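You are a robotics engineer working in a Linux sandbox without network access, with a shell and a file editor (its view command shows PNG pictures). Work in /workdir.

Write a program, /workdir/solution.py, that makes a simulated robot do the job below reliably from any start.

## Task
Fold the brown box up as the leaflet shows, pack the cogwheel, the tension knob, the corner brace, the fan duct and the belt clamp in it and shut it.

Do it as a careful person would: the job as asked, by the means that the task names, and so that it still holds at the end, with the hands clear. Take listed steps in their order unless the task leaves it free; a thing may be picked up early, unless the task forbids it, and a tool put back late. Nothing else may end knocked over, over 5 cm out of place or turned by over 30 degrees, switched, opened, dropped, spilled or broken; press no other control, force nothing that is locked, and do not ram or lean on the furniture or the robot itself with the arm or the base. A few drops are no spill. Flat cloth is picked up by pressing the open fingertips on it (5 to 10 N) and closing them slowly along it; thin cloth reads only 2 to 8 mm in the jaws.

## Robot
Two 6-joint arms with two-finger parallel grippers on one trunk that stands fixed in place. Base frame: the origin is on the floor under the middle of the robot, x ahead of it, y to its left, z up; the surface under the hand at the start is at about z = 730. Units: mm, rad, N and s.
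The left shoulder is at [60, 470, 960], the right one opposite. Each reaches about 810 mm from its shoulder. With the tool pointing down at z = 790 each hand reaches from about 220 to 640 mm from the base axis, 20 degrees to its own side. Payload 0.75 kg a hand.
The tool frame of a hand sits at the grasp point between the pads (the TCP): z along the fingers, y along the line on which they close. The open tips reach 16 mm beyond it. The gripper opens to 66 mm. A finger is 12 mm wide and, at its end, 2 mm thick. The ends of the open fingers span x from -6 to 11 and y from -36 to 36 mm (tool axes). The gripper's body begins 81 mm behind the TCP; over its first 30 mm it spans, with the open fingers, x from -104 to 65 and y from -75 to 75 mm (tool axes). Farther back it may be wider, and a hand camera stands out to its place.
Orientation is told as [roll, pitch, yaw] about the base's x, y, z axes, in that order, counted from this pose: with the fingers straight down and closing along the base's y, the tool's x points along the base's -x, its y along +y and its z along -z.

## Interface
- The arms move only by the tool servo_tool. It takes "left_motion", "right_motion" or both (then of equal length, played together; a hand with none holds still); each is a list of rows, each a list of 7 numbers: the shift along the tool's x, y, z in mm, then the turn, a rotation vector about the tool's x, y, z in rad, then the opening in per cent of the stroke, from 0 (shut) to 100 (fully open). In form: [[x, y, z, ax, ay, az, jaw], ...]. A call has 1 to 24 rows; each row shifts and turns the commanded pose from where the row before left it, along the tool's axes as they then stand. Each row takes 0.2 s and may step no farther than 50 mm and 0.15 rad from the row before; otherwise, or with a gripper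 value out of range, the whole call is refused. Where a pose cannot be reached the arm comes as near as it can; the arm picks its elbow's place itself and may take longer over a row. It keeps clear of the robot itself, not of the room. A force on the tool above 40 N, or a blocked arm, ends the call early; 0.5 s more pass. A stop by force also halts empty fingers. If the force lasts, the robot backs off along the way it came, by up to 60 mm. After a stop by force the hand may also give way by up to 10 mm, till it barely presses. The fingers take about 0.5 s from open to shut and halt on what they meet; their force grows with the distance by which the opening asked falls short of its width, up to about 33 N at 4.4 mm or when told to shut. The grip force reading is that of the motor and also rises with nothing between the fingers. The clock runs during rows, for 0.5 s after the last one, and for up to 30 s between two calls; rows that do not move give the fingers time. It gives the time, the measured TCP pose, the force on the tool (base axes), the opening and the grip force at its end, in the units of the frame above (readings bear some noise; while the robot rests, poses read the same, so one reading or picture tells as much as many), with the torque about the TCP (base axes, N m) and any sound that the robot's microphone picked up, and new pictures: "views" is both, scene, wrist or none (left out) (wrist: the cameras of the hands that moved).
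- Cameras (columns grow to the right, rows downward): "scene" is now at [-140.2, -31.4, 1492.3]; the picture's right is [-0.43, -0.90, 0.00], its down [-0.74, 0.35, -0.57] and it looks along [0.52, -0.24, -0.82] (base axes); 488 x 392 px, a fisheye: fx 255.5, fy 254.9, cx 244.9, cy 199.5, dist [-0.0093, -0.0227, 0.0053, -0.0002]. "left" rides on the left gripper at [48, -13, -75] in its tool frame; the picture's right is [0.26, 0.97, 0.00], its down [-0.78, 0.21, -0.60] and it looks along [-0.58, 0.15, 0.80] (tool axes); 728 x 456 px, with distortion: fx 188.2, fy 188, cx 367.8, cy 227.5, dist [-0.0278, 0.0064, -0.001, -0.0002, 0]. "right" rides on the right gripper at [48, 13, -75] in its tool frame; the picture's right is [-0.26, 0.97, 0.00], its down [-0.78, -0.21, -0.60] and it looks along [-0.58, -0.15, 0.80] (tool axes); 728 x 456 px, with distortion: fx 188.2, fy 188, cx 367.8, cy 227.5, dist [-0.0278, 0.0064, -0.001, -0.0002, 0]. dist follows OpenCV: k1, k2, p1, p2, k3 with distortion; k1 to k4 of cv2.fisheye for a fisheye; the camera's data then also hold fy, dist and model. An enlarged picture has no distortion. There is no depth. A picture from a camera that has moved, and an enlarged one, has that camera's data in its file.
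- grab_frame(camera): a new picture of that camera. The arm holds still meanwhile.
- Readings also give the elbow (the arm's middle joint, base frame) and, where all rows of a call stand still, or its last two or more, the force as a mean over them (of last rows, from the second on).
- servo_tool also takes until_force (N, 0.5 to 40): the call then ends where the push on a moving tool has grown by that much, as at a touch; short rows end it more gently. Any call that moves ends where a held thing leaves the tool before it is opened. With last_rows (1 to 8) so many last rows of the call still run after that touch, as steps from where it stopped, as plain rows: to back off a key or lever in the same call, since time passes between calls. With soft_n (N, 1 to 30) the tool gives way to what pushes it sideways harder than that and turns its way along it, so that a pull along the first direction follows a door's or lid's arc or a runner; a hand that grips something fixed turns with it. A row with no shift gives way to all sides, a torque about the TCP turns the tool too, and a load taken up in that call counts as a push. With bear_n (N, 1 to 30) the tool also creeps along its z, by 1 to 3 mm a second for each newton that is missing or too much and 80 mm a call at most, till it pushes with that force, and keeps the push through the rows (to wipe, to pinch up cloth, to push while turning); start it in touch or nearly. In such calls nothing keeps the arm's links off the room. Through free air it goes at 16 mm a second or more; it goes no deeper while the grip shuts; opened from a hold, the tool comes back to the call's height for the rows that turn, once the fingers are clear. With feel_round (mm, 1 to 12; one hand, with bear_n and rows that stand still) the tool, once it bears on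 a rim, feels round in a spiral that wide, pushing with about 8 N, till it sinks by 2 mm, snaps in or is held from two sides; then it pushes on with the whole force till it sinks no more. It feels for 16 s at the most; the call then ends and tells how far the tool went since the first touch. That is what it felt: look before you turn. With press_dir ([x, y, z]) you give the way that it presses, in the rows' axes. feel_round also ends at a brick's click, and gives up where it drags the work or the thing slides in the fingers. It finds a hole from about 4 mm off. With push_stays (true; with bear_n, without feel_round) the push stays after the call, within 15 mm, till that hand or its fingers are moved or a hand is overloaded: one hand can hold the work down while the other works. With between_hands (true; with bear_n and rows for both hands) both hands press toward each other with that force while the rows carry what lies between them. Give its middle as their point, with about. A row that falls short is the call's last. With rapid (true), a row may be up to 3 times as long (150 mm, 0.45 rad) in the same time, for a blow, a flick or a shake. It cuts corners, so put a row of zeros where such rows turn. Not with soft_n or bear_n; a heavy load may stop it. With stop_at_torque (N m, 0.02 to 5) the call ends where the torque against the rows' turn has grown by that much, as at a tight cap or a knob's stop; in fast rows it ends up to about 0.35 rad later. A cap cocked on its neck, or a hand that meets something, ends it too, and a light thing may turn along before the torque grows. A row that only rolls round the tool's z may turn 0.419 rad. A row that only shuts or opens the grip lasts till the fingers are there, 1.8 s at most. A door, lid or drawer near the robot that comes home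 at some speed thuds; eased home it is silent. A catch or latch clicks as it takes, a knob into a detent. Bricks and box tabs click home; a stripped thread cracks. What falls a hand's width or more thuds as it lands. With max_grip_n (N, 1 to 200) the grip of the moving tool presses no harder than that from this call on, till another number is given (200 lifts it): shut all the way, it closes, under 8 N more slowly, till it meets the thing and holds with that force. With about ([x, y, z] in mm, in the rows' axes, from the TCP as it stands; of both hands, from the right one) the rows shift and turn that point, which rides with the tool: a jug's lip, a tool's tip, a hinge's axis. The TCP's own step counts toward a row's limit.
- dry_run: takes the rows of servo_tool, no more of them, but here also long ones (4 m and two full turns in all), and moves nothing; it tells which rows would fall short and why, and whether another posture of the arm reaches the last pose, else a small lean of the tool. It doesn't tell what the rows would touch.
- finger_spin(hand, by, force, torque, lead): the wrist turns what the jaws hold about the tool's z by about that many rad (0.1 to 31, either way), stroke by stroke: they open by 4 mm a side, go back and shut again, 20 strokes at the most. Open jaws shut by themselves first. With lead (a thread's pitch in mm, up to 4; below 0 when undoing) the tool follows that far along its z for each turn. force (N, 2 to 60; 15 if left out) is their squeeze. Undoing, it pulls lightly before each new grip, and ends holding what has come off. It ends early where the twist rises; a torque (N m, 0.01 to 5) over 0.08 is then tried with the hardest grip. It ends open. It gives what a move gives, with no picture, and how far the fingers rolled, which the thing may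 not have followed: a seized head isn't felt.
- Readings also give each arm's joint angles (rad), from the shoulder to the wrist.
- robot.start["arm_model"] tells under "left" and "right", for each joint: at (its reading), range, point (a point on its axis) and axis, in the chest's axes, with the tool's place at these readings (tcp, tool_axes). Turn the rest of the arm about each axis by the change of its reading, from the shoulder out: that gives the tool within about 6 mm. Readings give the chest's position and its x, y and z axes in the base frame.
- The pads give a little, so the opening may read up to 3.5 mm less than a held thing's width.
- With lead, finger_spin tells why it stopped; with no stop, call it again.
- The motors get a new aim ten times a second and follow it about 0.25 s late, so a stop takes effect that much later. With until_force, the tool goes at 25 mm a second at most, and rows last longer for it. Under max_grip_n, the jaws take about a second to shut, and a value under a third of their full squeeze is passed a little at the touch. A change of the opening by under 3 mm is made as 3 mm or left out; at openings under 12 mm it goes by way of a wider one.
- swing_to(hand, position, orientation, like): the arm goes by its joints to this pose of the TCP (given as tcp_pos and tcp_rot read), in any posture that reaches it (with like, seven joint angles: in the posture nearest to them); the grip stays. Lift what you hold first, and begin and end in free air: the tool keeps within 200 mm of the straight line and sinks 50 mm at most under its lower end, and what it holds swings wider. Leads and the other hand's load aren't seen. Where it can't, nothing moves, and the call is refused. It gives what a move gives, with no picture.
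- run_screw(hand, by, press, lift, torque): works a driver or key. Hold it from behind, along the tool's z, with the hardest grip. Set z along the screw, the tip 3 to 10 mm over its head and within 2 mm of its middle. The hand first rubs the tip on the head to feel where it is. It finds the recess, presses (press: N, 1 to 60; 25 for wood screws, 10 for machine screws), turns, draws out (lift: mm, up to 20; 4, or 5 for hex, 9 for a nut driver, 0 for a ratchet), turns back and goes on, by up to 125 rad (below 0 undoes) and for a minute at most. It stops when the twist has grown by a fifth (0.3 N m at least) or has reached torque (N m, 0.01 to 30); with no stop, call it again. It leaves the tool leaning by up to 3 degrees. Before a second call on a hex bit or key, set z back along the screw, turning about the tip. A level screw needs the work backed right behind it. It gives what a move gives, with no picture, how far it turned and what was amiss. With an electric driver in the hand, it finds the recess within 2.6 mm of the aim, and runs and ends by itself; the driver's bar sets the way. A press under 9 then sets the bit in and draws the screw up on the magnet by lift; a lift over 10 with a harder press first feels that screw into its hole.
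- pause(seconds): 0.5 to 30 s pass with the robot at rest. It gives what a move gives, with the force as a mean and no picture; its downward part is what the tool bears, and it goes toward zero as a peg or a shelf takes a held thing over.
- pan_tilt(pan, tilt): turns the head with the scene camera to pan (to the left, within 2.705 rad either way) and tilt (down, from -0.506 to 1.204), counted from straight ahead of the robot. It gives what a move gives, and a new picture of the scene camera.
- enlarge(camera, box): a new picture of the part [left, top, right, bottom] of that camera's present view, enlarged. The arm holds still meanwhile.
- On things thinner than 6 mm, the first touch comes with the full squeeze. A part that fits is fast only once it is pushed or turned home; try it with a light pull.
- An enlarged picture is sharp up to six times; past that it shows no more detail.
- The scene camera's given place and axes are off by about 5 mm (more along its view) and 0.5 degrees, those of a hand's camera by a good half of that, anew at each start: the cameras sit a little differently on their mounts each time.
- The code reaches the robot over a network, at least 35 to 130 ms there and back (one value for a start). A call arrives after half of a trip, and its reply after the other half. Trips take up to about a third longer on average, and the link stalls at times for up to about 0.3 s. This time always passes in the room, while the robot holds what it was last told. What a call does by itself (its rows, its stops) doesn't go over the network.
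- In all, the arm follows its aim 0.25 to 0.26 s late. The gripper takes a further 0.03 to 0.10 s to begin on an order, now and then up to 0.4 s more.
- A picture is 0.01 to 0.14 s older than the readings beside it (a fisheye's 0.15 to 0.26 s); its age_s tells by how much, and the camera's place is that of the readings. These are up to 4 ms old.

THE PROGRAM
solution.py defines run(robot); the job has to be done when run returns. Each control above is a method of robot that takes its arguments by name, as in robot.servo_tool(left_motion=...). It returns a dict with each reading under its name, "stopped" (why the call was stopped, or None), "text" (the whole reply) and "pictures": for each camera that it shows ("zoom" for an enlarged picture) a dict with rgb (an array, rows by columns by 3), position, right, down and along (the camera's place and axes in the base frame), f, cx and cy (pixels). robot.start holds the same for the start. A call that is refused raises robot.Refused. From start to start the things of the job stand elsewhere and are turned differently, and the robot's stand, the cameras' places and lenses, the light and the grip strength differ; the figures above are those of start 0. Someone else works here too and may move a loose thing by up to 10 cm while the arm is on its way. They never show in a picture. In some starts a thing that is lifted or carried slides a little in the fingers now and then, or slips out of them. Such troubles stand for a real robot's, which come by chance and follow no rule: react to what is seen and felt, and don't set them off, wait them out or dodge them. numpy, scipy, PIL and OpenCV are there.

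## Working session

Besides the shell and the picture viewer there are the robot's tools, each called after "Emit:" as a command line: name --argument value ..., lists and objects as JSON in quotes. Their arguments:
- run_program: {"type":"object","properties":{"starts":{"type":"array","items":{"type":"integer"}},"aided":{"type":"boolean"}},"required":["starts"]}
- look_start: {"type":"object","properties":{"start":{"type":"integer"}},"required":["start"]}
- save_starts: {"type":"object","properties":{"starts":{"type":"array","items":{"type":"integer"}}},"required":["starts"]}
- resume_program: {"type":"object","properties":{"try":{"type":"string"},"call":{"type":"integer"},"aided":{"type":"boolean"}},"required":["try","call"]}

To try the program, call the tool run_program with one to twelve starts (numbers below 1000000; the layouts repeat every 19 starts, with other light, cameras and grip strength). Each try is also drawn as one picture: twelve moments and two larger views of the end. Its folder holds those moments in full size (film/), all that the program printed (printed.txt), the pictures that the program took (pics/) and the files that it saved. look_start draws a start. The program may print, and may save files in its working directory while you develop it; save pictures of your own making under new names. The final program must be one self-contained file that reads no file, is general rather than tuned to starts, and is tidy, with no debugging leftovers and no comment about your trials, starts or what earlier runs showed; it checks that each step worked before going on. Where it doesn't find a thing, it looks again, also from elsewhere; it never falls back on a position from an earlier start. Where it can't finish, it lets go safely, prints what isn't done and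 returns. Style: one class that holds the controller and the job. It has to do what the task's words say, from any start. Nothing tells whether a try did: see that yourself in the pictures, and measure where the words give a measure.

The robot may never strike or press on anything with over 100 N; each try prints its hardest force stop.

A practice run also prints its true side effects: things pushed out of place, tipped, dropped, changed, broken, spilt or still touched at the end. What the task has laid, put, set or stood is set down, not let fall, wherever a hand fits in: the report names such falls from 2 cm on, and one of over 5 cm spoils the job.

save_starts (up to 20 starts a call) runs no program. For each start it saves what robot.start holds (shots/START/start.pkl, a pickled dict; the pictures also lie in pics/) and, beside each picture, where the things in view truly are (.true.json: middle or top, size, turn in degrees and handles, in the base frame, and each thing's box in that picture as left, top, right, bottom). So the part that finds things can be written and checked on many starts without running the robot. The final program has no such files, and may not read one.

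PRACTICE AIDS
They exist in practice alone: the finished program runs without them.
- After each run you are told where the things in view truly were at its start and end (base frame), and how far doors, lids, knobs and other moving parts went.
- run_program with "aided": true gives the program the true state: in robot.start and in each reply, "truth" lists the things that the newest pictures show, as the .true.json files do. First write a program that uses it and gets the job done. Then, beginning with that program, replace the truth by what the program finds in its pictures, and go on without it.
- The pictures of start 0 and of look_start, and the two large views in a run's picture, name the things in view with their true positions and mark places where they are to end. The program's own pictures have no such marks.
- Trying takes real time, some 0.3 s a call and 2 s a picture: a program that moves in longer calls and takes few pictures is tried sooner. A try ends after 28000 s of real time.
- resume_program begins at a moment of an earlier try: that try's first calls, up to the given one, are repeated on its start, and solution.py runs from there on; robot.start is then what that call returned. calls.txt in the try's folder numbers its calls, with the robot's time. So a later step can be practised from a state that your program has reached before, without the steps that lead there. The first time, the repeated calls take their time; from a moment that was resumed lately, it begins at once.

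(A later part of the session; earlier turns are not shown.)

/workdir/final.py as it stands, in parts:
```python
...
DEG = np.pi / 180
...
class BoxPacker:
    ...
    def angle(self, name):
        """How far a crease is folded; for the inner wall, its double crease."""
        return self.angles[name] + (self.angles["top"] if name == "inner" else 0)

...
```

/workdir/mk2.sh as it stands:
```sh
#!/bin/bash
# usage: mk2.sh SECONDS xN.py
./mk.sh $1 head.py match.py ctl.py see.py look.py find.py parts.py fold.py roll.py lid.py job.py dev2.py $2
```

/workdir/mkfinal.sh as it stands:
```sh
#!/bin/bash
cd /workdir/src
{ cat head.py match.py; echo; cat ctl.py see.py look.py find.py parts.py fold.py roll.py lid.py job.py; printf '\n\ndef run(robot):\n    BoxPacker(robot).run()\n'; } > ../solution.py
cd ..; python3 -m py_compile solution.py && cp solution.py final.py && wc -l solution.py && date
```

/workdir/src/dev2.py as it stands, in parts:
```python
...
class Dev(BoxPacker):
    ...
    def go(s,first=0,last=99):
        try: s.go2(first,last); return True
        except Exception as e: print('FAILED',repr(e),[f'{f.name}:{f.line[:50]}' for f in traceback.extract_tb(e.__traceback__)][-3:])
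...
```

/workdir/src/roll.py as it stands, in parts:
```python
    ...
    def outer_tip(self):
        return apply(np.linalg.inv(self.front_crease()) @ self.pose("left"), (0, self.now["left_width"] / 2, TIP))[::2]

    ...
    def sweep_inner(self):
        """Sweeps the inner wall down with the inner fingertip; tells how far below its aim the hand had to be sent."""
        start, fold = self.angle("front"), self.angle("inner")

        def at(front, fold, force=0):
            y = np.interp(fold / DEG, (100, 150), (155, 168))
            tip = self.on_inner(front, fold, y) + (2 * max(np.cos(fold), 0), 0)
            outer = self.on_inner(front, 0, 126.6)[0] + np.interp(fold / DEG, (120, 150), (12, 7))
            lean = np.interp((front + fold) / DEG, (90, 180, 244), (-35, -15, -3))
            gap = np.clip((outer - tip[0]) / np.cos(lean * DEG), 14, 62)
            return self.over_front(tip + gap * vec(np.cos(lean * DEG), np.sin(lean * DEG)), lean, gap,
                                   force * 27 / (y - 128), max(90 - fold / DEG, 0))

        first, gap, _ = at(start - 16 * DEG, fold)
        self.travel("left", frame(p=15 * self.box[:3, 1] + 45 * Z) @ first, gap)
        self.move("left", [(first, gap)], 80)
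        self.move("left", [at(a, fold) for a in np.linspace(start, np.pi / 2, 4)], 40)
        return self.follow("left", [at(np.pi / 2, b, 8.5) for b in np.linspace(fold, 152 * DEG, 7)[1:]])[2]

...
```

Emit:
resume_program --try "097_start106" --call 370 --aided true

```text
start 106: the program ran to its end; ended at 1052 s after 57 calls; force stops 1, the hardest at 40 N; side effects: none; picture: runs/101_start106/film.png
truly, at the start (base frame, mm): brown box middle [351.0, -156.0, 731.0], turned 172.0 degrees; cogwheel middle [500.0, 231.0, 738.0], turned -151.0 degrees; brown box inside top [351.0, -157.0, 733.0], turned 172.0 degrees; tension knob middle [248.0, 56.0, 738.0], turned -107.0 degrees; corner brace middle [581.0, 122.0, 739.0], turned 138.0 degrees; fan duct middle [370.0, 88.0, 738.0], turned 46.0 degrees; belt clamp middle [500.0, 161.0, 738.0], turned -88.0 degrees; brown box front wall middle [365.0, -52.0, 731.0], turned to -0.0 degrees (shut 90.0, open 0.0); brown box right side middle [243.0, -141.0, 731.0], turned to -0.0 degrees (shut 90.0, open 0.0); brown box wall top middle [368.0, -27.0, 731.0], turned to -0.0 degrees (shut 90.0, open 0.0); brown box right front ear middle [257.0, -35.0, 731.0], turned to -0.0 degrees (shut 90.0, open 0.0); brown box back wall middle [337.0, -259.0, 731.0], turned to -0.0 degrees (shut 90.0, open 0.0); brown box left side middle [459.0, -170.0, 731.0], turned to 0.0 degrees (shut 90.0, open 0.0); brown box inner wall middle [372.0, -1.0, 731.0], turned to -0.0 degrees (shut 90.0, open 0.0); brown box right back ear middle [229.0, -244.0, 731.0], turned to 0.0 degrees (shut 90.0, open 0.0); brown box left front ear middle [473.0, -64.0, 731.0], turned to -0.0 degrees (shut 90.0, open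 0.0)
truly, at the end (base frame, mm): brown box middle [337.0, -11.0, 732.0], turned 180.0 degrees; cogwheel middle [500.0, 231.0, 738.0], turned -151.0 degrees; brown box inside top [337.0, -12.0, 733.0], turned 180.0 degrees; tension knob middle [308.0, 245.0, 738.0], turned -148.0 degrees; corner brace middle [581.0, 122.0, 739.0], turned 138.0 degrees; fan duct middle [400.0, 200.0, 738.0], turned 150.0 degrees; belt clamp middle [500.0, 161.0, 738.0], turned -88.0 degrees; brown box wall top middle [338.0, 68.0, 776.0], turned to 91.3 degrees (shut 90.0, open 0.0); brown box inner wall middle [338.0, 64.0, 754.0], turned to 87.8 degrees (shut 90.0, open 0.0); brown box front wall middle [338.0, 71.0, 754.0], turned to 89.4 degrees (shut 90.0, open 0.0); brown box right front ear middle [279.0, 68.0, 754.0], turned to 89.6 degrees (shut 90.0, open 0.0); brown box left side middle [423.0, -11.0, 754.0], turned to 91.5 degrees (shut 90.0, open 0.0); brown box right side middle [250.0, -10.0, 754.0], turned to 89.4 degrees (shut 90.0, open 0.0); brown box left back ear middle [397.0, -90.0, 753.0], turned to 88.9 degrees (shut 90.0, open 0.0); brown box back wall middle [336.0, -115.0, 732.0], turned to -0.0 degrees (shut 90.0, open 0.0); brown box lid middle [335.0, -214.0, 732.0], turned to 0.0 degrees (shut 90.0, open 0.0)
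truly, parts that move: brown box front wall turns from 90 (shut) to 0 (open) degrees: -0 at the start, -0 to 90.7 on the way, 89.4 at the end; brown box right side turns from 90 (shut) to 0 (open) degrees: -0 at the start, -0 to 89.4 on the way, 89.4 at the end; brown box wall top turns from 90 (shut) to 0 (open) degrees: -0 at the start, -0 to 91.9 on the way, 91.3 at the end; brown box right front ear turns from 90 (shut) to 0 (open) degrees: -0 at the start, -0 to 131.3 on the way, 89.6 at the end; brown box back wall turns from 90 (shut) to 0 (open) degrees: -0 at the start, -0 to 1.7 on the way, -0 at the end; brown box left side turns from 90 (shut) to 0 (open) degrees: 0 at the start, 0 to 91.9 on the way, 91.5 at the end; brown box inner wall turns from 90 (shut) to 0 (open) degrees: -0 at the start, -0 to 108.9 on the way, 87.8 at the end; brown box right back ear turns from 90 (shut) to 0 (open) degrees: 0 at the start, 0 to 90.3 on the way, 90.3 at the end
```

```bash
cd /workdir; cut -c1-150 runs/101*/log.txt | sed -n '23,70p'; grep -h "l .*|" runs/087*/log.txt | tail -22 | cut -c1-100
```

```text
     395l 89,40|49,45 w40 F8,31  82,72,35
   !! 396 servo_tool stopped in row 5 (left hand): the force on the tool passed its limit at 40 N (the readings are from after the 
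     396l 89,38|46,41 w43 F-7,2  83,50,65
     397l 90,4|57,3 w33 F12,12 (333,-14,0.0) 88,76,81
     398l 83,7|59,7 w24 F-14,-10 (332,-11,0.0) 88,75,86
     399l 84,12|60,12 w24 F5,-5 (334,-11,-1.0) 88,75,86
     400l 83,10|75,10 w8 F-12,0 (334,-12,-1.0) 90,71,109
     401r -104,111 w30 F7,-6  90,72,109
     402l 83,8|74,7 w9 F6,20 (333,-9,0.0) 90,77,103
   :: 403 ['heard: click, click']
     403l 87,7|75,5 w12 F13,19  91,80,101
     404l 93,15|65,9 w28 F-2,-4 (334,-9,0.0) 90,79,100
     405l 86,83|21,84 w66 F2,-6  90,79,100
== 6 the front wall (call 405)
415 t1014 inner (335,-9,-0.7) [90,91,86]true[90,79,100]
   > 415 press 
426 t1045 inner (334,-10,-0.4) [90,90,89]
END cpu 18 {'front': 89, 'side-': 89, 'top': 91, 'front ear-': 90, 'back': 0, 'side+': 92, 'inner': 88, 'back ear-': 90, 'front ear+': 90, 'lid': 0, '
     373l 127,42|103,54 w27 F7,4  53,58,25,90
     374l 91,44|52,55 w41 F10,2  79,70,27,90
     375l 94,37|54,46 w41 F6,5  74,79,34,90
     376l 94,36|54,45 w41 F8,4  74,80,34,90
     377l 93,36|53,45 w41 F12,5  74,80,34,90
     378l 92,33|48,41 w45 F9,2 (328,-9,0.0) 80,82,34,90
     379l 90,30|46,37 w45 F11,5  82,82,38,90
     380l 90,29|46,36 w45 F-0,6  82,82,38,90
     381l 89,23|47,28 w42 F10,5 (327,-9,0.0) 85,82,48,90
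     382l 87,20|49,23 w38 F10,4  87,90,48,90
     383l 85,16|52,18 w34 F8,5 (327,-8,0.0) 88,97,49,90
     384l 82,16|62,16 w20 F6,5 (328,-9,0.0) 89,95,64,90
     385l 87,4|54,3 w33 F13,12 (327,-9,0.0) 88,97,60,90
     386l 82,8|47,8 w35 F10,-0 (328,-8,-1.0) 88,94,52,91
     387l 81,7|72,7 w8 F-14,-7 (329,-10,0.0) 90,71,110,91
     388l 80,6|72,6 w9 F-2,14  90,81,100,90
     390l 91,3|70,3 w20 F5,5 (329,-11,0.0) 89,85,94,90
     391l 91,73|25,73 w66 F1,-6 (329,-13,0.0) 89,85,94,90
```

```bash
cd /workdir; python3 - <<'E'
def sub(f,a,b):
    t=open('src/'+f).read(); assert t.count(a)==1,(f,a,t.count(a)); open('src/'+f,'w').write(t.replace(a,b))
sub('roll.py','''        start, fold = self.angle("front"), self.angle("inner")

        def at(front, fold, force=0):''','''        start, fold = self.angle("front"), min(self.angle("inner"), 92 * DEG)      # the wall has to rise first

        def at(front, fold, force=0):''')
E
cat > src/x36.py <<'E'
class D2(Dev):
    def shut(s):
        global TRACE,CHUNK
        TRACE=('back','lid','flap','wing+','wing-'); CHUNK=999; s.QUIET=('shift','carry')
        try: super().shut()
        finally: TRACE=False
    def lid_slope(s):
        r=super().lid_slope(); print(f'     slope {r:.1f}'); return r
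    def tips(s,tag): print(f"{tag}{s.outer_tip()[0]:.0f},{s.outer_tip()[1]:.0f}w{s.now['left_width']:.0f}")
    def squeeze_inner(s,l): s.tips('sw'); super().squeeze_inner(l); s.tips('sq')
    def seat_tabs(s): super().seat_tabs(); s.tips('st')
def run(robot):
    D2(robot).go()
E
./mkfinal.sh; cp final.py old/final_0540.py; ./mk2.sh 5400 x36.py
```

```text
1724 solution.py
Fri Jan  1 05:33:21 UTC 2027
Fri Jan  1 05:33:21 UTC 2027
```

Emit:
run_program --starts '[118,119,120,121,122,123,124,125,126,127,128,129]' --aided true

```text
start 118: the program ran to its end; ended at 3000 s after 1233 calls; force stops 10, the hardest at 44 N; side effects: none; picture: runs/102_start118/film.png
truly, at the start (base frame, mm): brown box middle [350.0, -141.0, 731.0], turned 165.0 degrees; cogwheel middle [459.0, 105.0, 738.0], turned 20.0 degrees; brown box inside top [350.0, -142.0, 733.0], turned 165.0 degrees; tension knob middle [385.0, 124.0, 738.0], turned 110.0 degrees; corner brace middle [350.0, 237.0, 739.0], turned -96.0 degrees; fan duct middle [529.0, 185.0, 738.0], turned -88.0 degrees; belt clamp middle [307.0, 127.0, 738.0], turned -105.0 degrees; brown box front wall middle [377.0, -40.0, 731.0], turned to -0.0 degrees (shut 90.0, open 0.0); brown box wall top middle [384.0, -15.0, 731.0], turned to -0.0 degrees (shut 90.0, open 0.0); top bearing middle [325.0, 310.0, 735.0], turned -90.0 degrees; bed spacer middle [390.0, 325.0, 738.0], turned -90.0 degrees; brown box inner wall middle [390.0, 10.0, 731.0], turned to -0.0 degrees (shut 90.0, open 0.0); brown box right front ear middle [272.0, -10.0, 731.0], turned to -0.0 degrees (shut 90.0, open 0.0); hand knob middle [265.0, 310.0, 739.0], turned -90.0 degrees; brown box right side middle [245.0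, -113.0, 731.0], turned to -0.0 degrees (shut 90.0, open 0.0); brown box left front ear middle [483.0, -65.0, 731.0], turned to -0.0 degrees (shut 90.0, open 0.0)
truly, at the end (base frame, mm): brown box middle [329.0, -10.0, 731.0], turned -180.0 degrees; brown box inside top [329.0, -12.0, 733.0], turned -180.0 degrees; bed plate middle [315.0, 395.0, 734.0], turned -94.0 degrees; hand knob middle [265.0, 310.0, 739.0], turned -90.0 degrees; top bridge middle [270.0, 560.0, 738.0], turned -88.0 degrees; bed arm middle [482.0, 374.0, 744.0], turned -88.0 degrees; lift base middle [410.0, 560.0, 755.0], turned -90.0 degrees; stepper driver middle [335.0, -635.0, 742.0], turned -81.0 degrees; stepper driver middle [275.0, -635.0, 742.0], turned -82.0 degrees; stepper driver middle [335.0, -690.0, 742.0], turned -94.0 degrees; brown box back wall middle [329.0, -92.0, 754.0], turned to 87.3 degrees (shut 90.0, open 0.0); stepper driver middle [275.0, -690.0, 742.0], turned -86.0 degrees; brown box wall top middle [329.0, 69.0, 776.0], turned to 93.7 degrees (shut 90.0, open 0.0); brown box left back ear middle [390.0, -88.0, 754.0], turned to 89.4 degrees (shut 90.0, open 0.0); lift motor middle [405.0, 705.0, 760.0], turned -85.0 degrees; lift leaflet middle [689.0, 490.0, 863.0], turned -90.0 degrees
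truly, parts that move: brown box front wall turns from 90 (shut) to 0 (open) degrees: -0 at the start, -0.1 to 91.4 on the way, 89.4 at the end; brown box wall top turns from 90 (shut) to 0 (open) degrees: -0 at the start, -0 to 97.7 on the way, 93.7 at the end; brown box inner wall turns from 90 (shut) to 0 (open) degrees: -0 at the start, -0 to 108.3 on the way, 85.4 at the end; brown box right front ear turns from 90 (shut) to 0 (open) degrees: -0 at the start, -13.3 to 152.1 on the way, 89.6 at the end; brown box right side turns from 90 (shut) to 0 (open) degrees: -0 at the start, -0 to 142.5 on the way, 89.6 at the end; brown box left front ear turns from 90 (shut) to 0 (open) degrees: -0 at the start, -10 to 154.6 on the way, 89.6 at the end; brown box lid flap turns from 90 (shut) to 0 (open) degrees: 0 at the start, 0 to 122.5 on the way, 84.6 at the end; brown box lid turns from 90 (shut) to 0 (open) degrees: -0 at the start, -0.8 to 95 on the way, 95 at the end

start 119: the program ran to its end; ended at 1916 s after 751 calls; force stops 2, the hardest at 49 N; side effects: none; picture: runs/102_start119/film.png
truly, at the start (base frame, mm): brown box middle [335.0, -94.0, 731.0], turned 172.0 degrees; cogwheel middle [511.0, 274.0, 738.0], turned -123.0 degrees; brown box inside top [335.0, -95.0, 733.0], turned 172.0 degrees; tension knob middle [527.0, 43.0, 738.0], turned 127.0 degrees; corner brace middle [401.0, 141.0, 739.0], turned -25.0 degrees; fan duct middle [302.0, 245.0, 738.0], turned 179.0 degrees; belt clamp middle [587.0, 135.0, 738.0], turned -148.0 degrees; bed spacer middle [390.0, 375.0, 738.0], turned -90.0 degrees; top bearing middle [325.0, 360.0, 735.0], turned -90.0 degrees; bed spacer middle [390.0, 425.0, 738.0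], turned -90.0 degrees; brown box front wall middle [350.0, 10.0, 731.0], turned to -0.0 degrees (shut 90.0, open 0.0); bed arm middle [482.0, 424.0, 744.0], turned -88.0 degrees; brown box wall top middle [354.0, 35.0, 731.0], turned to -0.0 degrees (shut 90.0, open 0.0); brown box left side middle [443.0, -110.0, 731.0], turned to 0.0 degrees (shut 90.0, open 0.0); brown box right side middle [227.0, -77.0, 731.0], turned to -0.0 degrees (shut 90.0, open 0.0); brown box inner wall middle [358.0, 60.0, 731.0], turned to -0.0 degrees (shut 90.0, open 0.0)
truly, at the end (base frame, mm): brown box middle [332.0, -11.0, 731.0], turned 179.0 degrees; brown box inside top [332.0, -12.0, 733.0], turned 179.0 degrees; hand knob middle [265.0, 360.0, 739.0], turned -90.0 degrees; bed plate middle [315.0, 445.0, 734.0], turned -94.0 degrees; bed arm middle [482.0, 424.0, 744.0], turned -88.0 degrees; stepper driver middle [335.0, -585.0, 742.0], turned -81.0 degrees; stepper driver middle [275.0, -585.0, 742.0], turned -82.0 degrees; top bridge middle [270.0, 610.0, 738.0], turned -88.0 degrees; lift base middle [410.0, 610.0, 755.0], turned -90.0 degrees; stepper driver middle [335.0, -640.0, 742.0], turned -94.0 degrees; stepper driver middle [275.0, -640.0, 742.0], turned -86.0 degrees; control board middle [445.0, -645.0, 742.0], turned -90.0 degrees; stepper driver middle [335.0, -695.0, 742.0], turned -94.0 degrees; stepper driver middle [275.0, -695.0, 742.0], turned -86.0 degrees; brown box wall top middle [334.0, 68.0, 776.0], turned to 94.0 degrees (shut 90.0, open 0.0); brown box back wall middle [330.0, -93.0, 754.0], turned to 87.3 degrees (shut 90.0, open 0.0)
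truly, parts that move: brown box front wall turns from 90 (shut) to 0 (open) degrees: -0 at the start, -0.1 to 91.6 on the way, 89.4 at the end; brown box wall top turns from 90 (shut) to 0 (open) degrees: -0 at the start, -0 to 98.5 on the way, 94 at the end; brown box left side turns from 90 (shut) to 0 (open) degrees: 0 at the start, 0 to 136.9 on the way, 90 at the end; brown box right side turns from 90 (shut) to 0 (open) degrees: -0 at the start, -0 to 142.4 on the way, 89.7 at the end; brown box inner wall turns from 90 (shut) to 0 (open) degrees: -0 at the start, -0 to 109 on the way, 85.1 at the end; brown box lid flap turns from 90 (shut) to 0 (open) degrees: 0 at the start, 0 to 125.2 on the way, 85.6 at the end; brown box lid turns from 90 (shut) to 0 (open) degrees: -0 at the start, -0.7 to 94 on the way, 94 at the end; brown box left lid wing turns from 90 (shut) to 0 (open) degrees: 0 at the start, 0 to 157.9 on the way, 88.9 at the end

start 120: the program ran to its end; ended at 2214 s after 889 calls; force stops 3, the hardest at 52 N; side effects: none; picture: runs/102_start120/film.png
truly, at the start (base frame, mm): brown box middle [434.0, -216.0, 731.0], turned 144.0 degrees; cogwheel middle [492.0, 30.0, 738.0], turned 18.0 degrees; brown box inside top [433.0, -217.0, 733.0], turned 144.0 degrees; tension knob middle [423.0, 25.0, 738.0], turned 28.0 degrees; corner brace middle [307.0, 68.0, 739.0], turned 67.0 degrees; fan duct middle [555.0, 14.0, 738.0], turned 98.0 degrees; belt clamp middle [587.0, 120.0, 738.0], turned 140.0 degrees; brown box right side middle [345.0, -152.0, 731.0], turned to -0.0 degrees (shut 90.0, open 0.0); brown box right front ear middle [408.0, -65.0, 731.0], turned to -0.0 degrees (shut 90.0, open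 0.0); brown box front wall middle [495.0, -131.0, 731.0], turned to -0.0 degrees (shut 90.0, open 0.0); brown box right back ear middle [285.0, -236.0, 731.0], turned to 0.0 degrees (shut 90.0, open 0.0); brown box back wall middle [373.0, -300.0, 731.0], turned to -0.0 degrees (shut 90.0, open 0.0); brown box wall top middle [510.0, -110.0, 731.0], turned to -0.0 degrees (shut 90.0, open 0.0); brown box inner wall middle [525.0, -90.0, 731.0], turned to -0.0 degrees (shut 90.0, open 0.0); brown box left side middle [522.0, -280.0, 731.0], turned to 0.0 degrees (shut 90.0, open 0.0); brown box left front ear middle [585.0, -193.0, 731.0], turned to -0.0 degrees (shut 90.0, open 0.0)
truly, at the end (base frame, mm): brown box middle [338.0, -11.0, 731.0], turned -180.0 degrees; cogwheel middle [518.0, 202.0, 738.0], turned -4.0 degrees; brown box inside top [338.0, -13.0, 733.0], turned -180.0 degrees; tension knob middle [360.0, 202.0, 738.0], turned 19.0 degrees; corner brace middle [479.0, 119.0, 739.0], turned 120.0 degrees; fan duct middle [555.0, 14.0, 738.0], turned 98.0 degrees; belt clamp middle [587.0, 120.0, 738.0], turned 140.0 degrees; brown box lid flap middle [339.0, -250.0, 861.0], turned to 73.9 degrees (shut 90.0, open 0.0); bed plate middle [365.0, 345.0, 734.0], turned -94.0 degrees; brown box lid middle [339.0, -193.0, 801.0], turned to -0.4 degrees (shut 90.0, open 0.0); brown box right lid wing middle [257.0, -186.0, 817.0], turned to 91.8 degrees (shut 90.0, open 0.0); top bridge middle [320.0, 510.0, 738.0], turned -88.0 degrees; bed spacer middle [440.0, 375.0, 738.0], turned -90.0 degrees; brown box left lid wing middle [421.0, -185.0, 817.0], turned to 89.5 degrees (shut 90.0, open 0.0); bed spacer middle [440.0, 325.0, 738.0], turned -90.0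 degrees; hand knob middle [315.0, 260.0, 739.0], turned -90.0 degrees
truly, parts that move: brown box right side turns from 90 (shut) to 0 (open) degrees: -0 at the start, -0.1 to 143.3 on the way, 89.6 at the end; brown box right front ear turns from 90 (shut) to 0 (open) degrees: -0 at the start, -15.1 to 152.1 on the way, 89.6 at the end; brown box front wall turns from 90 (shut) to 0 (open) degrees: -0 at the start, -0.1 to 91.7 on the way, 89.4 at the end; brown box right back ear turns from 90 (shut) to 0 (open) degrees: 0 at the start, -15.8 to 150.2 on the way, 89.2 at the end; brown box back wall turns from 90 (shut) to 0 (open) degrees: -0 at the start, -0.8 to 35.2 on the way, 34.9 at the end; brown box wall top turns from 90 (shut) to 0 (open) degrees: -0 at the start, -0 to 98.5 on the way, 93.6 at the end; brown box inner wall turns from 90 (shut) to 0 (open) degrees: -0 at the start, -0.2 to 109 on the way, 85.5 at the end; brown box left side turns from 90 (shut) to 0 (open) degrees: 0 at the start, 0 to 138.8 on the way, 89.7 at the end

start 121: the program ran to its end; ended at 2296 s after 892 calls; force stops 0; side effects: none; picture: runs/102_start121/film.png
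truly, at the start (base frame, mm): brown box middle [438.0, -230.0, 731.0], turned 175.0 degrees; cogwheel middle [310.0, 88.0, 738.0], turned -22.0 degrees; brown box inside top [438.0, -232.0, 733.0], turned 175.0 degrees; tension knob middle [624.0, 105.0, 738.0], turned 96.0 degrees; corner brace middle [415.0, 3.0, 739.0], turned -96.0 degrees; fan duct middle [494.0, 56.0, 738.0], turned -9.0 degrees; belt clamp middle [431.0, 88.0, 738.0], turned 29.0 degrees; brown box right side middle [329.0, -221.0, 731.0], turned to -0.0 degrees (shut 90.0, open 0.0); brown box right front ear middle [339.0, -114.0, 731.0], turned to -0.0 degrees (shut 90.0, open 0.0); brown box front wall middle [447.0, -126.0, 731.0], turned to -0.0 degrees (shut 90.0, open 0.0); brown box wall top middle [449.0, -100.0, 731.0], turned to -0.0 degrees (shut 90.0, open 0.0); brown box inner wall middle [451.0, -75.0, 731.0], turned to -0.0 degrees (shut 90.0, open 0.0); brown box right back ear middle [321.0, -324.0, 731.0], turned to 0.0 degrees (shut 90.0, open 0.0); brown box back wall middle [429.0, -334.0, 731.0], turned to -0.0 degrees (shut 90.0, open 0.0); brown box left side middle [547.0, -239.0, 731.0], turned to 0.0 degrees (shut 90.0, open 0.0); brown box left front ear middle [556.0, -133.0, 731.0], turned to -0.0 degrees (shut 90.0, open 0.0)
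truly, at the end (base frame, mm): brown box middle [336.0, -14.0, 731.0], turned 179.0 degrees; brown box inside top [336.0, -16.0, 733.0], turned 179.0 degrees; bed plate middle [365.0, 345.0, 734.0], turned -94.0 degrees; top bridge middle [320.0, 510.0, 738.0], turned -88.0 degrees; hand knob middle [315.0, 260.0, 739.0], turned -90.0 degrees; lift base middle [460.0, 510.0, 755.0], turned -90.0 degrees; bed arm middle [532.0, 324.0, 744.0], turned -88.0 degrees; stepper driver middle [325.0, -685.0, 742.0], turned -82.0 degrees; lift motor middle [455.0, 655.0, 760.0], turned -85.0 degrees; stepper driver middle [385.0, -685.0, 742.0], turned -81.0 degrees; brown box back wall middle [335.0, -97.0, 754.0], turned to 87.3 degrees (shut 90.0, open 0.0); brown box right back ear middle [274.0, -92.0, 754.0], turned to 89.4 degrees (shut 90.0, open 0.0); brown box left back ear middle [396.0, -93.0, 754.0], turned to 89.4 degrees (shut 90.0, open 0.0); brown box wall top middle [337.0, 64.0, 776.0], turned to 93.8 degrees (shut 90.0, open 0.0); brown box front wall middle [337.0, 68.0, 754.0], turned to 89.4 degrees (shut 90.0, open 0.0); brown box right front ear middle [279.0, 65.0, 754.0], turned to 89.6 degrees (shut 90.0, open 0.0)
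truly, parts that move: brown box right side turns from 90 (shut) to 0 (open) degrees: -0 at the start, -0 to 143.6 on the way, 89.6 at the end; brown box right front ear turns from 90 (shut) to 0 (open) degrees: -0 at the start, -16.4 to 151.7 on the way, 89.6 at the end; brown box front wall turns from 90 (shut) to 0 (open) degrees: -0 at the start, -0.1 to 91.5 on the way, 89.4 at the end; brown box wall top turns from 90 (shut) to 0 (open) degrees: -0 at the start, -0 to 97.5 on the way, 93.8 at the end; brown box inner wall turns from 90 (shut) to 0 (open) degrees: -0 at the start, -0 to 108.5 on the way, 85.3 at the end; brown box right back ear turns from 90 (shut) to 0 (open) degrees: 0 at the start, -16.9 to 149.9 on the way, 89.4 at the end; brown box back wall turns from 90 (shut) to 0 (open) degrees: -0 at the start, -1.2 to 90.6 on the way, 87.3 at the end; brown box left side turns from 90 (shut) to 0 (open) degrees: 0 at the start, 0 to 138.9 on the way, 89.9 at the end

start 122: the program ran to its end; ended at 2600 s after 1030 calls; force stops 1, the hardest at 40 N; side effects: none; picture: runs/102_start122/film.png
truly, at the start (base frame, mm): brown box middle [318.0, -181.0, 731.0], turned 157.0 degrees; cogwheel middle [344.0, 191.0, 738.0], turned -134.0 degrees; brown box inside top [317.0, -182.0, 733.0], turned 157.0 degrees; tension knob middle [521.0, -59.0, 738.0], turned -169.0 degrees; corner brace middle [507.0, 0.0, 739.0], turned 3.0 degrees; fan duct middle [342.0, 63.0, 738.0], turned 27.0 degrees; belt clamp middle [566.0, 43.0, 738.0], turned 131.0 degrees; brown box front wall middle [358.0, -85.0, 731.0], turned to -0.0 degrees (shut 90.0, open 0.0); brown box wall top middle [368.0, -61.0, 731.0], turned to -0.0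 degrees (shut 90.0, open 0.0); brown box inner wall middle [378.0, -37.0, 731.0], turned to -0.0 degrees (shut 90.0, open 0.0); brown box right side middle [217.0, -138.0, 731.0], turned to -0.0 degrees (shut 90.0, open 0.0); brown box right front ear middle [259.0, -40.0, 731.0], turned to -0.0 degrees (shut 90.0, open 0.0); brown box left side middle [418.0, -223.0, 731.0], turned to 0.0 degrees (shut 90.0, open 0.0); brown box left front ear middle [460.0, -125.0, 731.0], turned to -0.0 degrees (shut 90.0, open 0.0); bed spacer middle [340.0, 275.0, 738.0], turned -90.0 degrees; top bearing middle [275.0, 260.0, 735.0], turned -90.0 degrees
truly, at the end (base frame, mm): brown box middle [335.0, -15.0, 731.0], turned 180.0 degrees; brown box inside top [335.0, -17.0, 733.0], turned 180.0 degrees; tension knob middle [383.0, -45.0, 741.0], turned -93.0 degrees; bed plate middle [265.0, 345.0, 734.0], turned -94.0 degrees; lift base middle [360.0, 510.0, 755.0], turned -90.0 degrees; bed arm middle [432.0, 324.0, 744.0], turned -88.0 degrees; top bridge middle [220.0, 510.0, 738.0], turned -88.0 degrees; lift leaflet middle [639.0, 440.0, 863.0], turned -90.0 degrees; lift motor middle [355.0, 655.0, 760.0], turned -85.0 degrees; stepper driver middle [285.0, -685.0, 742.0], turned -81.0 degrees; box leaflet middle [658.0, -271.0, 863.0], turned -90.0 degrees; brown box back wall middle [334.0, -98.0, 754.0], turned to 87.3 degrees (shut 90.0, open 0.0); stepper driver middle [225.0, -685.0, 742.0], turned -82.0 degrees; brown box left back ear middle [396.0, -94.0, 754.0], turned to 89.4 degrees (shut 90.0, open 0.0); brown box wall top middle [336.0, 64.0, 777.0], turned to 85.0 degrees (shut 90.0, open 0.0); brown box front wall middle [336.0, 67.0, 754.0], turned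 to 89.4 degrees (shut 90.0, open 0.0)
truly, parts that move: brown box front wall turns from 90 (shut) to 0 (open) degrees: -0 at the start, -0.1 to 90.9 on the way, 89.4 at the end; brown box wall top turns from 90 (shut) to 0 (open) degrees: -0 at the start, -0 to 96.9 on the way, 85 at the end; brown box inner wall turns from 90 (shut) to 0 (open) degrees: -0 at the start, -0.2 to 110.8 on the way, 94.1 at the end; brown box right side turns from 90 (shut) to 0 (open) degrees: -0 at the start, -0.1 to 149.8 on the way, 89.7 at the end; brown box right front ear turns from 90 (shut) to 0 (open) degrees: -0 at the start, -34.7 to 146.9 on the way, 89.6 at the end; brown box left side turns from 90 (shut) to 0 (open) degrees: 0 at the start, 0 to 143.2 on the way, 89.6 at the end; brown box left front ear turns from 90 (shut) to 0 (open) degrees: -0 at the start, -14.8 to 145 on the way, 89.6 at the end; brown box left lid wing turns from 90 (shut) to 0 (open) degrees: 0 at the start, 0 to 157.7 on the way, 89.2 at the end

start 123: the program ran to its end; ended at 2131 s after 860 calls; force stops 1, the hardest at 40 N; side effects: none; picture: runs/102_start123/film.png
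truly, at the start (base frame, mm): brown box middle [380.0, -225.0, 731.0], turned -164.0 degrees; cogwheel middle [407.0, 48.0, 738.0], turned 83.0 degrees; brown box inside top [380.0, -227.0, 733.0], turned -164.0 degrees; tension knob middle [579.0, 140.0, 738.0], turned -173.0 degrees; corner brace middle [535.0, 10.0, 739.0], turned 16.0 degrees; fan duct middle [561.0, 239.0, 738.0], turned 144.0 degrees; belt clamp middle [295.0, 61.0, 738.0], turned -101.0 degrees; brown box front wall middle [350.0, -125.0, 731.0], turned to -0.0 degrees (shut 90.0, open 0.0); brown box wall top middle [343.0, -100.0, 731.0], turned to -0.0 degrees (shut 90.0, open 0.0); brown box inner wall middle [336.0, -76.0, 731.0], turned to -0.0 degrees (shut 90.0, open 0.0); brown box right front ear middle [245.0, -153.0, 731.0], turned to -0.0 degrees (shut 90.0, open 0.0); brown box right side middle [275.0, -256.0, 731.0], turned to 0.0 degrees (shut 90.0, open 0.0); brown box left front ear middle [454.0, -92.0, 731.0], turned to -0.0 degrees (shut 90.0, open 0.0); hand knob middle [315.0, 310.0, 739.0], turned -90.0 degrees; top bearing middle [375.0, 310.0, 735.0], turned -90.0 degrees; brown box left side middle [484.0, -194.0, 731.0], turned to 0.0 degrees (shut 90.0, open 0.0)
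truly, at the end (base frame, mm): brown box middle [331.0, 0.0, 731.0], turned -179.0 degrees; brown box inside top [331.0, -1.0, 733.0], turned -179.0 degrees; bed plate middle [365.0, 395.0, 734.0], turned -94.0 degrees; hand knob middle [315.0, 310.0, 739.0], turned -90.0 degrees; top bridge middle [320.0, 560.0, 738.0], turned -88.0 degrees; lift base middle [460.0, 560.0, 755.0], turned -90.0 degrees; bed arm middle [532.0, 374.0, 744.0], turned -88.0 degrees; stepper driver middle [325.0, -635.0, 742.0], turned -82.0 degrees; stepper driver middle [385.0, -635.0, 742.0], turned -81.0 degrees; brown box wall top middle [330.0, 79.0, 776.0], turned to 94.0 degrees (shut 90.0, open 0.0); stepper driver middle [325.0, -690.0, 742.0], turned -86.0 degrees; stepper driver middle [385.0, -690.0, 742.0], turned -94.0 degrees; brown box front wall middle [330.0, 82.0, 754.0], turned to 89.4 degrees (shut 90.0, open 0.0); brown box back wall middle [332.0, -82.0, 754.0], turned to 87.3 degrees (shut 90.0, open 0.0); brown box inner wall middle [330.0, 75.0, 754.0], turned to 85.1 degrees (shut 90.0, open 0.0); brown box right front ear middle [272.0, 78.0, 754.0], turned to 89.6 degrees (shut 90.0, open 0.0)
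truly, parts that move: brown box front wall turns from 90 (shut) to 0 (open) degrees: -0 at the start, -0.1 to 91.6 on the way, 89.4 at the end; brown box wall top turns from 90 (shut) to 0 (open) degrees: -0 at the start, -0 to 98 on the way, 94 at the end; brown box inner wall turns from 90 (shut) to 0 (open) degrees: -0 at the start, -0.1 to 110.4 on the way, 85.1 at the end; brown box right front ear turns from 90 (shut) to 0 (open) degrees: -0 at the start, -27.8 to 146.4 on the way, 89.6 at the end; brown box right side turns from 90 (shut) to 0 (open) degrees: 0 at the start, 0 to 148.1 on the way, 89.6 at the end; brown box left front ear turns from 90 (shut) to 0 (open) degrees: -0 at the start, -5.9 to 149.8 on the way, 89.6 at the end; brown box left side turns from 90 (shut) to 0 (open) degrees: 0 at the start, 0 to 138.6 on the way, 89.7 at the end; brown box right back ear turns from 90 (shut) to 0 (open) degrees: 0 at the start, -27.9 to 152.4 on the way, 89.4 at the end

start 124: the program ran to its end; ended at 2133 s after 847 calls; force stops 4, the hardest at 50 N; side effects: none; picture: runs/102_start124/film.png
truly, at the start (base frame, mm): brown box middle [321.0, -185.0, 731.0], turned -170.0 degrees; cogwheel middle [368.0, 197.0, 738.0], turned 84.0 degrees; brown box inside top [322.0, -187.0, 733.0], turned -170.0 degrees; tension knob middle [448.0, 1.0, 738.0], turned -81.0 degrees; corner brace middle [520.0, -98.0, 739.0], turned -62.0 degrees; fan duct middle [527.0, 124.0, 738.0], turned 13.0 degrees; belt clamp middle [382.0, 117.0, 738.0], turned 131.0 degrees; brown box left side middle [429.0, -166.0, 731.0], turned to 0.0 degrees (shut 90.0, open 0.0); brown box back wall middle [339.0, -288.0, 731.0], turned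 to -0.0 degrees (shut 90.0, open 0.0); brown box left back ear middle [447.0, -268.0, 731.0], turned to 0.0 degrees (shut 90.0, open 0.0); brown box front wall middle [303.0, -82.0, 731.0], turned to -0.0 degrees (shut 90.0, open 0.0); brown box left front ear middle [410.0, -61.0, 731.0], turned to -0.0 degrees (shut 90.0, open 0.0); brown box wall top middle [299.0, -57.0, 731.0], turned to -0.0 degrees (shut 90.0, open 0.0); brown box right side middle [214.0, -204.0, 731.0], turned to -0.0 degrees (shut 90.0, open 0.0); brown box inner wall middle [295.0, -32.0, 731.0], turned to -0.0 degrees (shut 90.0, open 0.0); brown box right back ear middle [232.0, -306.0, 731.0], turned to 0.0 degrees (shut 90.0, open 0.0)
truly, at the end (base frame, mm): brown box middle [329.0, -1.0, 731.0], turned 180.0 degrees; brown box inside top [329.0, -3.0, 733.0], turned 180.0 degrees; corner brace middle [379.0, 27.0, 742.0], turned 89.0 degrees; bed plate middle [315.0, 345.0, 734.0], turned -94.0 degrees; top bridge middle [270.0, 510.0, 738.0], turned -88.0 degrees; lift base middle [410.0, 510.0, 755.0], turned -90.0 degrees; hand knob middle [265.0, 260.0, 739.0], turned -90.0 degrees; bed arm middle [482.0, 324.0, 744.0], turned -88.0 degrees; lift motor middle [405.0, 655.0, 760.0], turned -85.0 degrees; stepper driver middle [335.0, -685.0, 742.0], turned -81.0 degrees; stepper driver middle [275.0, -685.0, 742.0], turned -82.0 degrees; brown box wall top middle [330.0, 77.0, 777.0], turned to 89.0 degrees (shut 90.0, open 0.0); lift leaflet middle [689.0, 440.0, 863.0], turned -90.0 degrees; brown box back wall middle [328.0, -84.0, 754.0], turned to 87.3 degrees (shut 90.0, open 0.0); brown box front wall middle [330.0, 81.0, 754.0], turned to 89.3 degrees (shut 90.0,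 open 0.0); brown box right back ear middle [267.0, -79.0, 754.0], turned to 89.4 degrees (shut 90.0, open 0.0)
truly, parts that move: brown box left side turns from 90 (shut) to 0 (open) degrees: 0 at the start, 0 to 137.6 on the way, 89.7 at the end; brown box back wall turns from 90 (shut) to 0 (open) degrees: -0 at the start, -1 to 90.6 on the way, 87.3 at the end; brown box left back ear turns from 90 (shut) to 0 (open) degrees: 0 at the start, -4.6 to 152.8 on the way, 89.4 at the end; brown box front wall turns from 90 (shut) to 0 (open) degrees: -0 at the start, -0.1 to 91.7 on the way, 89.3 at the end; brown box left front ear turns from 90 (shut) to 0 (open) degrees: -0 at the start, -4.4 to 153.3 on the way, 89.6 at the end; brown box wall top turns from 90 (shut) to 0 (open) degrees: -0 at the start, -0 to 98.9 on the way, 89 at the end; brown box right side turns from 90 (shut) to 0 (open) degrees: -0 at the start, -0 to 141.5 on the way, 89.1 at the end; brown box inner wall turns from 90 (shut) to 0 (open) degrees: -0 at the start, -0.1 to 108 on the way, 90.1 at the end

start 125: the program ran to its end; ended at 2330 s after 939 calls; force stops 3, the hardest at 46 N; side effects: none; picture: runs/102_start125/film.png
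truly, at the start (base frame, mm): brown box middle [351.0, -156.0, 731.0], turned 172.0 degrees; cogwheel middle [500.0, 231.0, 738.0], turned -151.0 degrees; brown box inside top [351.0, -157.0, 733.0], turned 172.0 degrees; tension knob middle [248.0, 56.0, 738.0], turned -107.0 degrees; corner brace middle [581.0, 122.0, 739.0], turned 138.0 degrees; fan duct middle [370.0, 88.0, 738.0], turned 46.0 degrees; belt clamp middle [500.0, 161.0, 738.0], turned -88.0 degrees; brown box front wall middle [365.0, -52.0, 731.0], turned to -0.0 degrees (shut 90.0, open 0.0); brown box right side middle [243.0, -141.0, 731.0], turned to -0.0 degrees (shut 90.0, open 0.0); brown box wall top middle [368.0, -27.0, 731.0], turned to -0.0 degrees (shut 90.0, open 0.0); brown box inner wall middle [372.0, -1.0, 731.0], turned to -0.0 degrees (shut 90.0, open 0.0); brown box right front ear middle [257.0, -35.0, 731.0], turned to -0.0 degrees (shut 90.0, open 0.0); brown box left side middle [459.0, -170.0, 731.0], turned to 0.0 degrees (shut 90.0, open 0.0); brown box back wall middle [337.0, -259.0, 731.0], turned to -0.0 degrees (shut 90.0, open 0.0); brown box left front ear middle [473.0, -64.0, 731.0], turned to -0.0 degrees (shut 90.0, open 0.0); brown box right back ear middle [229.0, -244.0, 731.0], turned to 0.0 degrees (shut 90.0, open 0.0)
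truly, at the end (base frame, mm): brown box middle [334.0, -5.0, 731.0], turned 179.0 degrees; brown box inside top [334.0, -7.0, 733.0], turned 179.0 degrees; bed plate middle [315.0, 445.0, 734.0], turned -94.0 degrees; hand knob middle [265.0, 360.0, 739.0], turned -90.0 degrees; bed arm middle [482.0, 424.0, 744.0], turned -88.0 degrees; stepper driver middle [335.0, -585.0, 742.0], turned -81.0 degrees; stepper driver middle [275.0, -585.0, 742.0], turned -82.0 degrees; top bridge middle [270.0, 610.0, 738.0], turned -88.0 degrees; lift base middle [410.0, 610.0, 755.0], turned -90.0 degrees; stepper driver middle [335.0, -640.0, 742.0], turned -94.0 degrees; stepper driver middle [275.0, -640.0, 742.0], turned -86.0 degrees; control board middle [445.0, -645.0, 742.0], turned -90.0 degrees; brown box back wall middle [334.0, -88.0, 754.0], turned to 87.4 degrees (shut 90.0, open 0.0); stepper driver middle [335.0, -695.0, 742.0], turned -94.0 degrees; stepper driver middle [275.0, -695.0, 742.0], turned -86.0 degrees; brown box left back ear middle [395.0, -84.0, 754.0], turned to 89.4 degrees (shut 90.0, open 0.0)
truly, parts that move: brown box front wall turns from 90 (shut) to 0 (open) degrees: -0 at the start, -0.1 to 91.6 on the way, 89.4 at the end; brown box right side turns from 90 (shut) to 0 (open) degrees: -0 at the start, -0 to 141.9 on the way, 89.6 at the end; brown box wall top turns from 90 (shut) to 0 (open) degrees: -0 at the start, -0 to 97.8 on the way, 93.9 at the end; brown box inner wall turns from 90 (shut) to 0 (open) degrees: -0 at the start, -0.1 to 108.5 on the way, 85.2 at the end; brown box right front ear turns from 90 (shut) to 0 (open) degrees: -0 at the start, -12.2 to 153.1 on the way, 89.6 at the end; brown box left side turns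 from 90 (shut) to 0 (open) degrees: 0 at the start, 0 to 138.4 on the way, 89.7 at the end; brown box back wall turns from 90 (shut) to 0 (open) degrees: -0 at the start, -0.5 to 90.7 on the way, 87.4 at the end; brown box left front ear turns from 90 (shut) to 0 (open) degrees: -0 at the start, -5.5 to 153.4 on the way, 89.6 at the end

start 126: the program ran to its end; ended at 2650 s after 1202 calls; force stops 25, the hardest at 40 N; side effects: none; picture: runs/102_start126/film.png
truly, at the start (base frame, mm): brown box middle [316.0, -167.0, 731.0], turned 164.0 degrees; cogwheel middle [430.0, 77.0, 738.0], turned 86.0 degrees; brown box inside top [315.0, -168.0, 733.0], turned 164.0 degrees; tension knob middle [253.0, 250.0, 738.0], turned 25.0 degrees; corner brace middle [298.0, 82.0, 739.0], turned 137.0 degrees; fan duct middle [549.0, 121.0, 738.0], turned -92.0 degrees; belt clamp middle [339.0, 258.0, 738.0], turned 40.0 degrees; brown box right front ear middle [240.0, -34.0, 731.0], turned to -0.0 degrees (shut 90.0, open 0.0); brown box front wall middle [345.0, -66.0, 731.0], turned to -0.0 degrees (shut 90.0, open 0.0); brown box wall top middle [352.0, -42.0, 731.0], turned to -0.0 degrees (shut 90.0, open 0.0); brown box inner wall middle [359.0, -17.0, 731.0], turned to -0.0 degrees (shut 90.0, open 0.0); brown box right side middle [211.0, -136.0, 731.0], turned to -0.0 degrees (shut 90.0, open 0.0); brown box left front ear middle [450.0, -94.0, 731.0], turned to -0.0 degrees (shut 90.0, open 0.0); brown box left side middle [420.0, -197.0, 731.0], turned to 0.0 degrees (shut 90.0, open 0.0); brown box right back ear middle [182.0, -236.0, 731.0], turned to 0.0 degrees (shut 90.0, open 0.0); brown box back wall middle [287.0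, -267.0, 731.0], turned to -0.0 degrees (shut 90.0, open 0.0)
truly, at the end (base frame, mm): brown box middle [341.0, -16.0, 732.0], turned 179.0 degrees; cogwheel middle [397.0, 201.0, 738.0], turned -20.0 degrees; brown box inside top [341.0, -17.0, 733.0], turned 179.0 degrees; tension knob middle [253.0, 250.0, 738.0], turned 25.0 degrees; corner brace middle [478.0, 200.0, 739.0], turned 150.0 degrees; fan duct middle [549.0, 121.0, 738.0], turned -92.0 degrees; belt clamp middle [339.0, 258.0, 738.0], turned 40.0 degrees; brown box left back ear middle [403.0, -98.0, 756.0], turned to 82.1 degrees (shut 90.0, open 0.0); brown box left side middle [429.0, -17.0, 754.0], turned to 85.1 degrees (shut 90.0, open 0.0); brown box back wall middle [340.0, -120.0, 732.0], turned to -0.2 degrees (shut 90.0, open 0.0); brown box inner wall middle [342.0, 73.0, 786.0], turned to 40.6 degrees (shut 90.0, open 0.0); brown box left front ear middle [402.0, 62.0, 756.0], turned to 89.5 degrees (shut 90.0, open 0.0); brown box wall top middle [342.0, 92.0, 771.0], turned to 53.0 degrees (shut 90.0, open 0.0); brown box left lid wing middle [438.0, -223.0, 732.0], turned to 0.2 degrees (shut 90.0, open 0.0); brown box front wall middle [342.0, 80.0, 750.0], turned to 52.7 degrees (shut 90.0, open 0.0); brown box lid middle [339.0, -219.0, 731.0], turned to 0.2 degrees (shut 90.0, open 0.0)
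truly, parts that move: brown box right front ear turns from 90 (shut) to 0 (open) degrees: -0 at the start, -20.8 to 152.4 on the way, 89.8 at the end; brown box front wall turns from 90 (shut) to 0 (open) degrees: -0 at the start, -0.1 to 91.6 on the way, 52.7 at the end; brown box wall top turns from 90 (shut) to 0 (open) degrees: -0 at the start, -0 to 98.5 on the way, 53 at the end; brown box inner wall turns from 90 (shut) to 0 (open) degrees: -0 at the start, -0.1 to 77.7 on the way, 40.6 at the end; brown box right side turns from 90 (shut) to 0 (open) degrees: -0 at the start, -0 to 145.3 on the way, 86.8 at the end; brown box left front ear turns from 90 (shut) to 0 (open) degrees: -0 at the start, -12.6 to 151.5 on the way, 89.5 at the end; brown box left side turns from 90 (shut) to 0 (open) degrees: 0 at the start, 0 to 142.1 on the way, 85.1 at the end; brown box right back ear turns from 90 (shut) to 0 (open) degrees: 0 at the start, -21.2 to 149.1 on the way, 87.8 at the end

start 127: the program ran to its end; ended at 2465 s after 957 calls; force stops 3, the hardest at 46 N; side effects: none; picture: runs/102_start127/film.png
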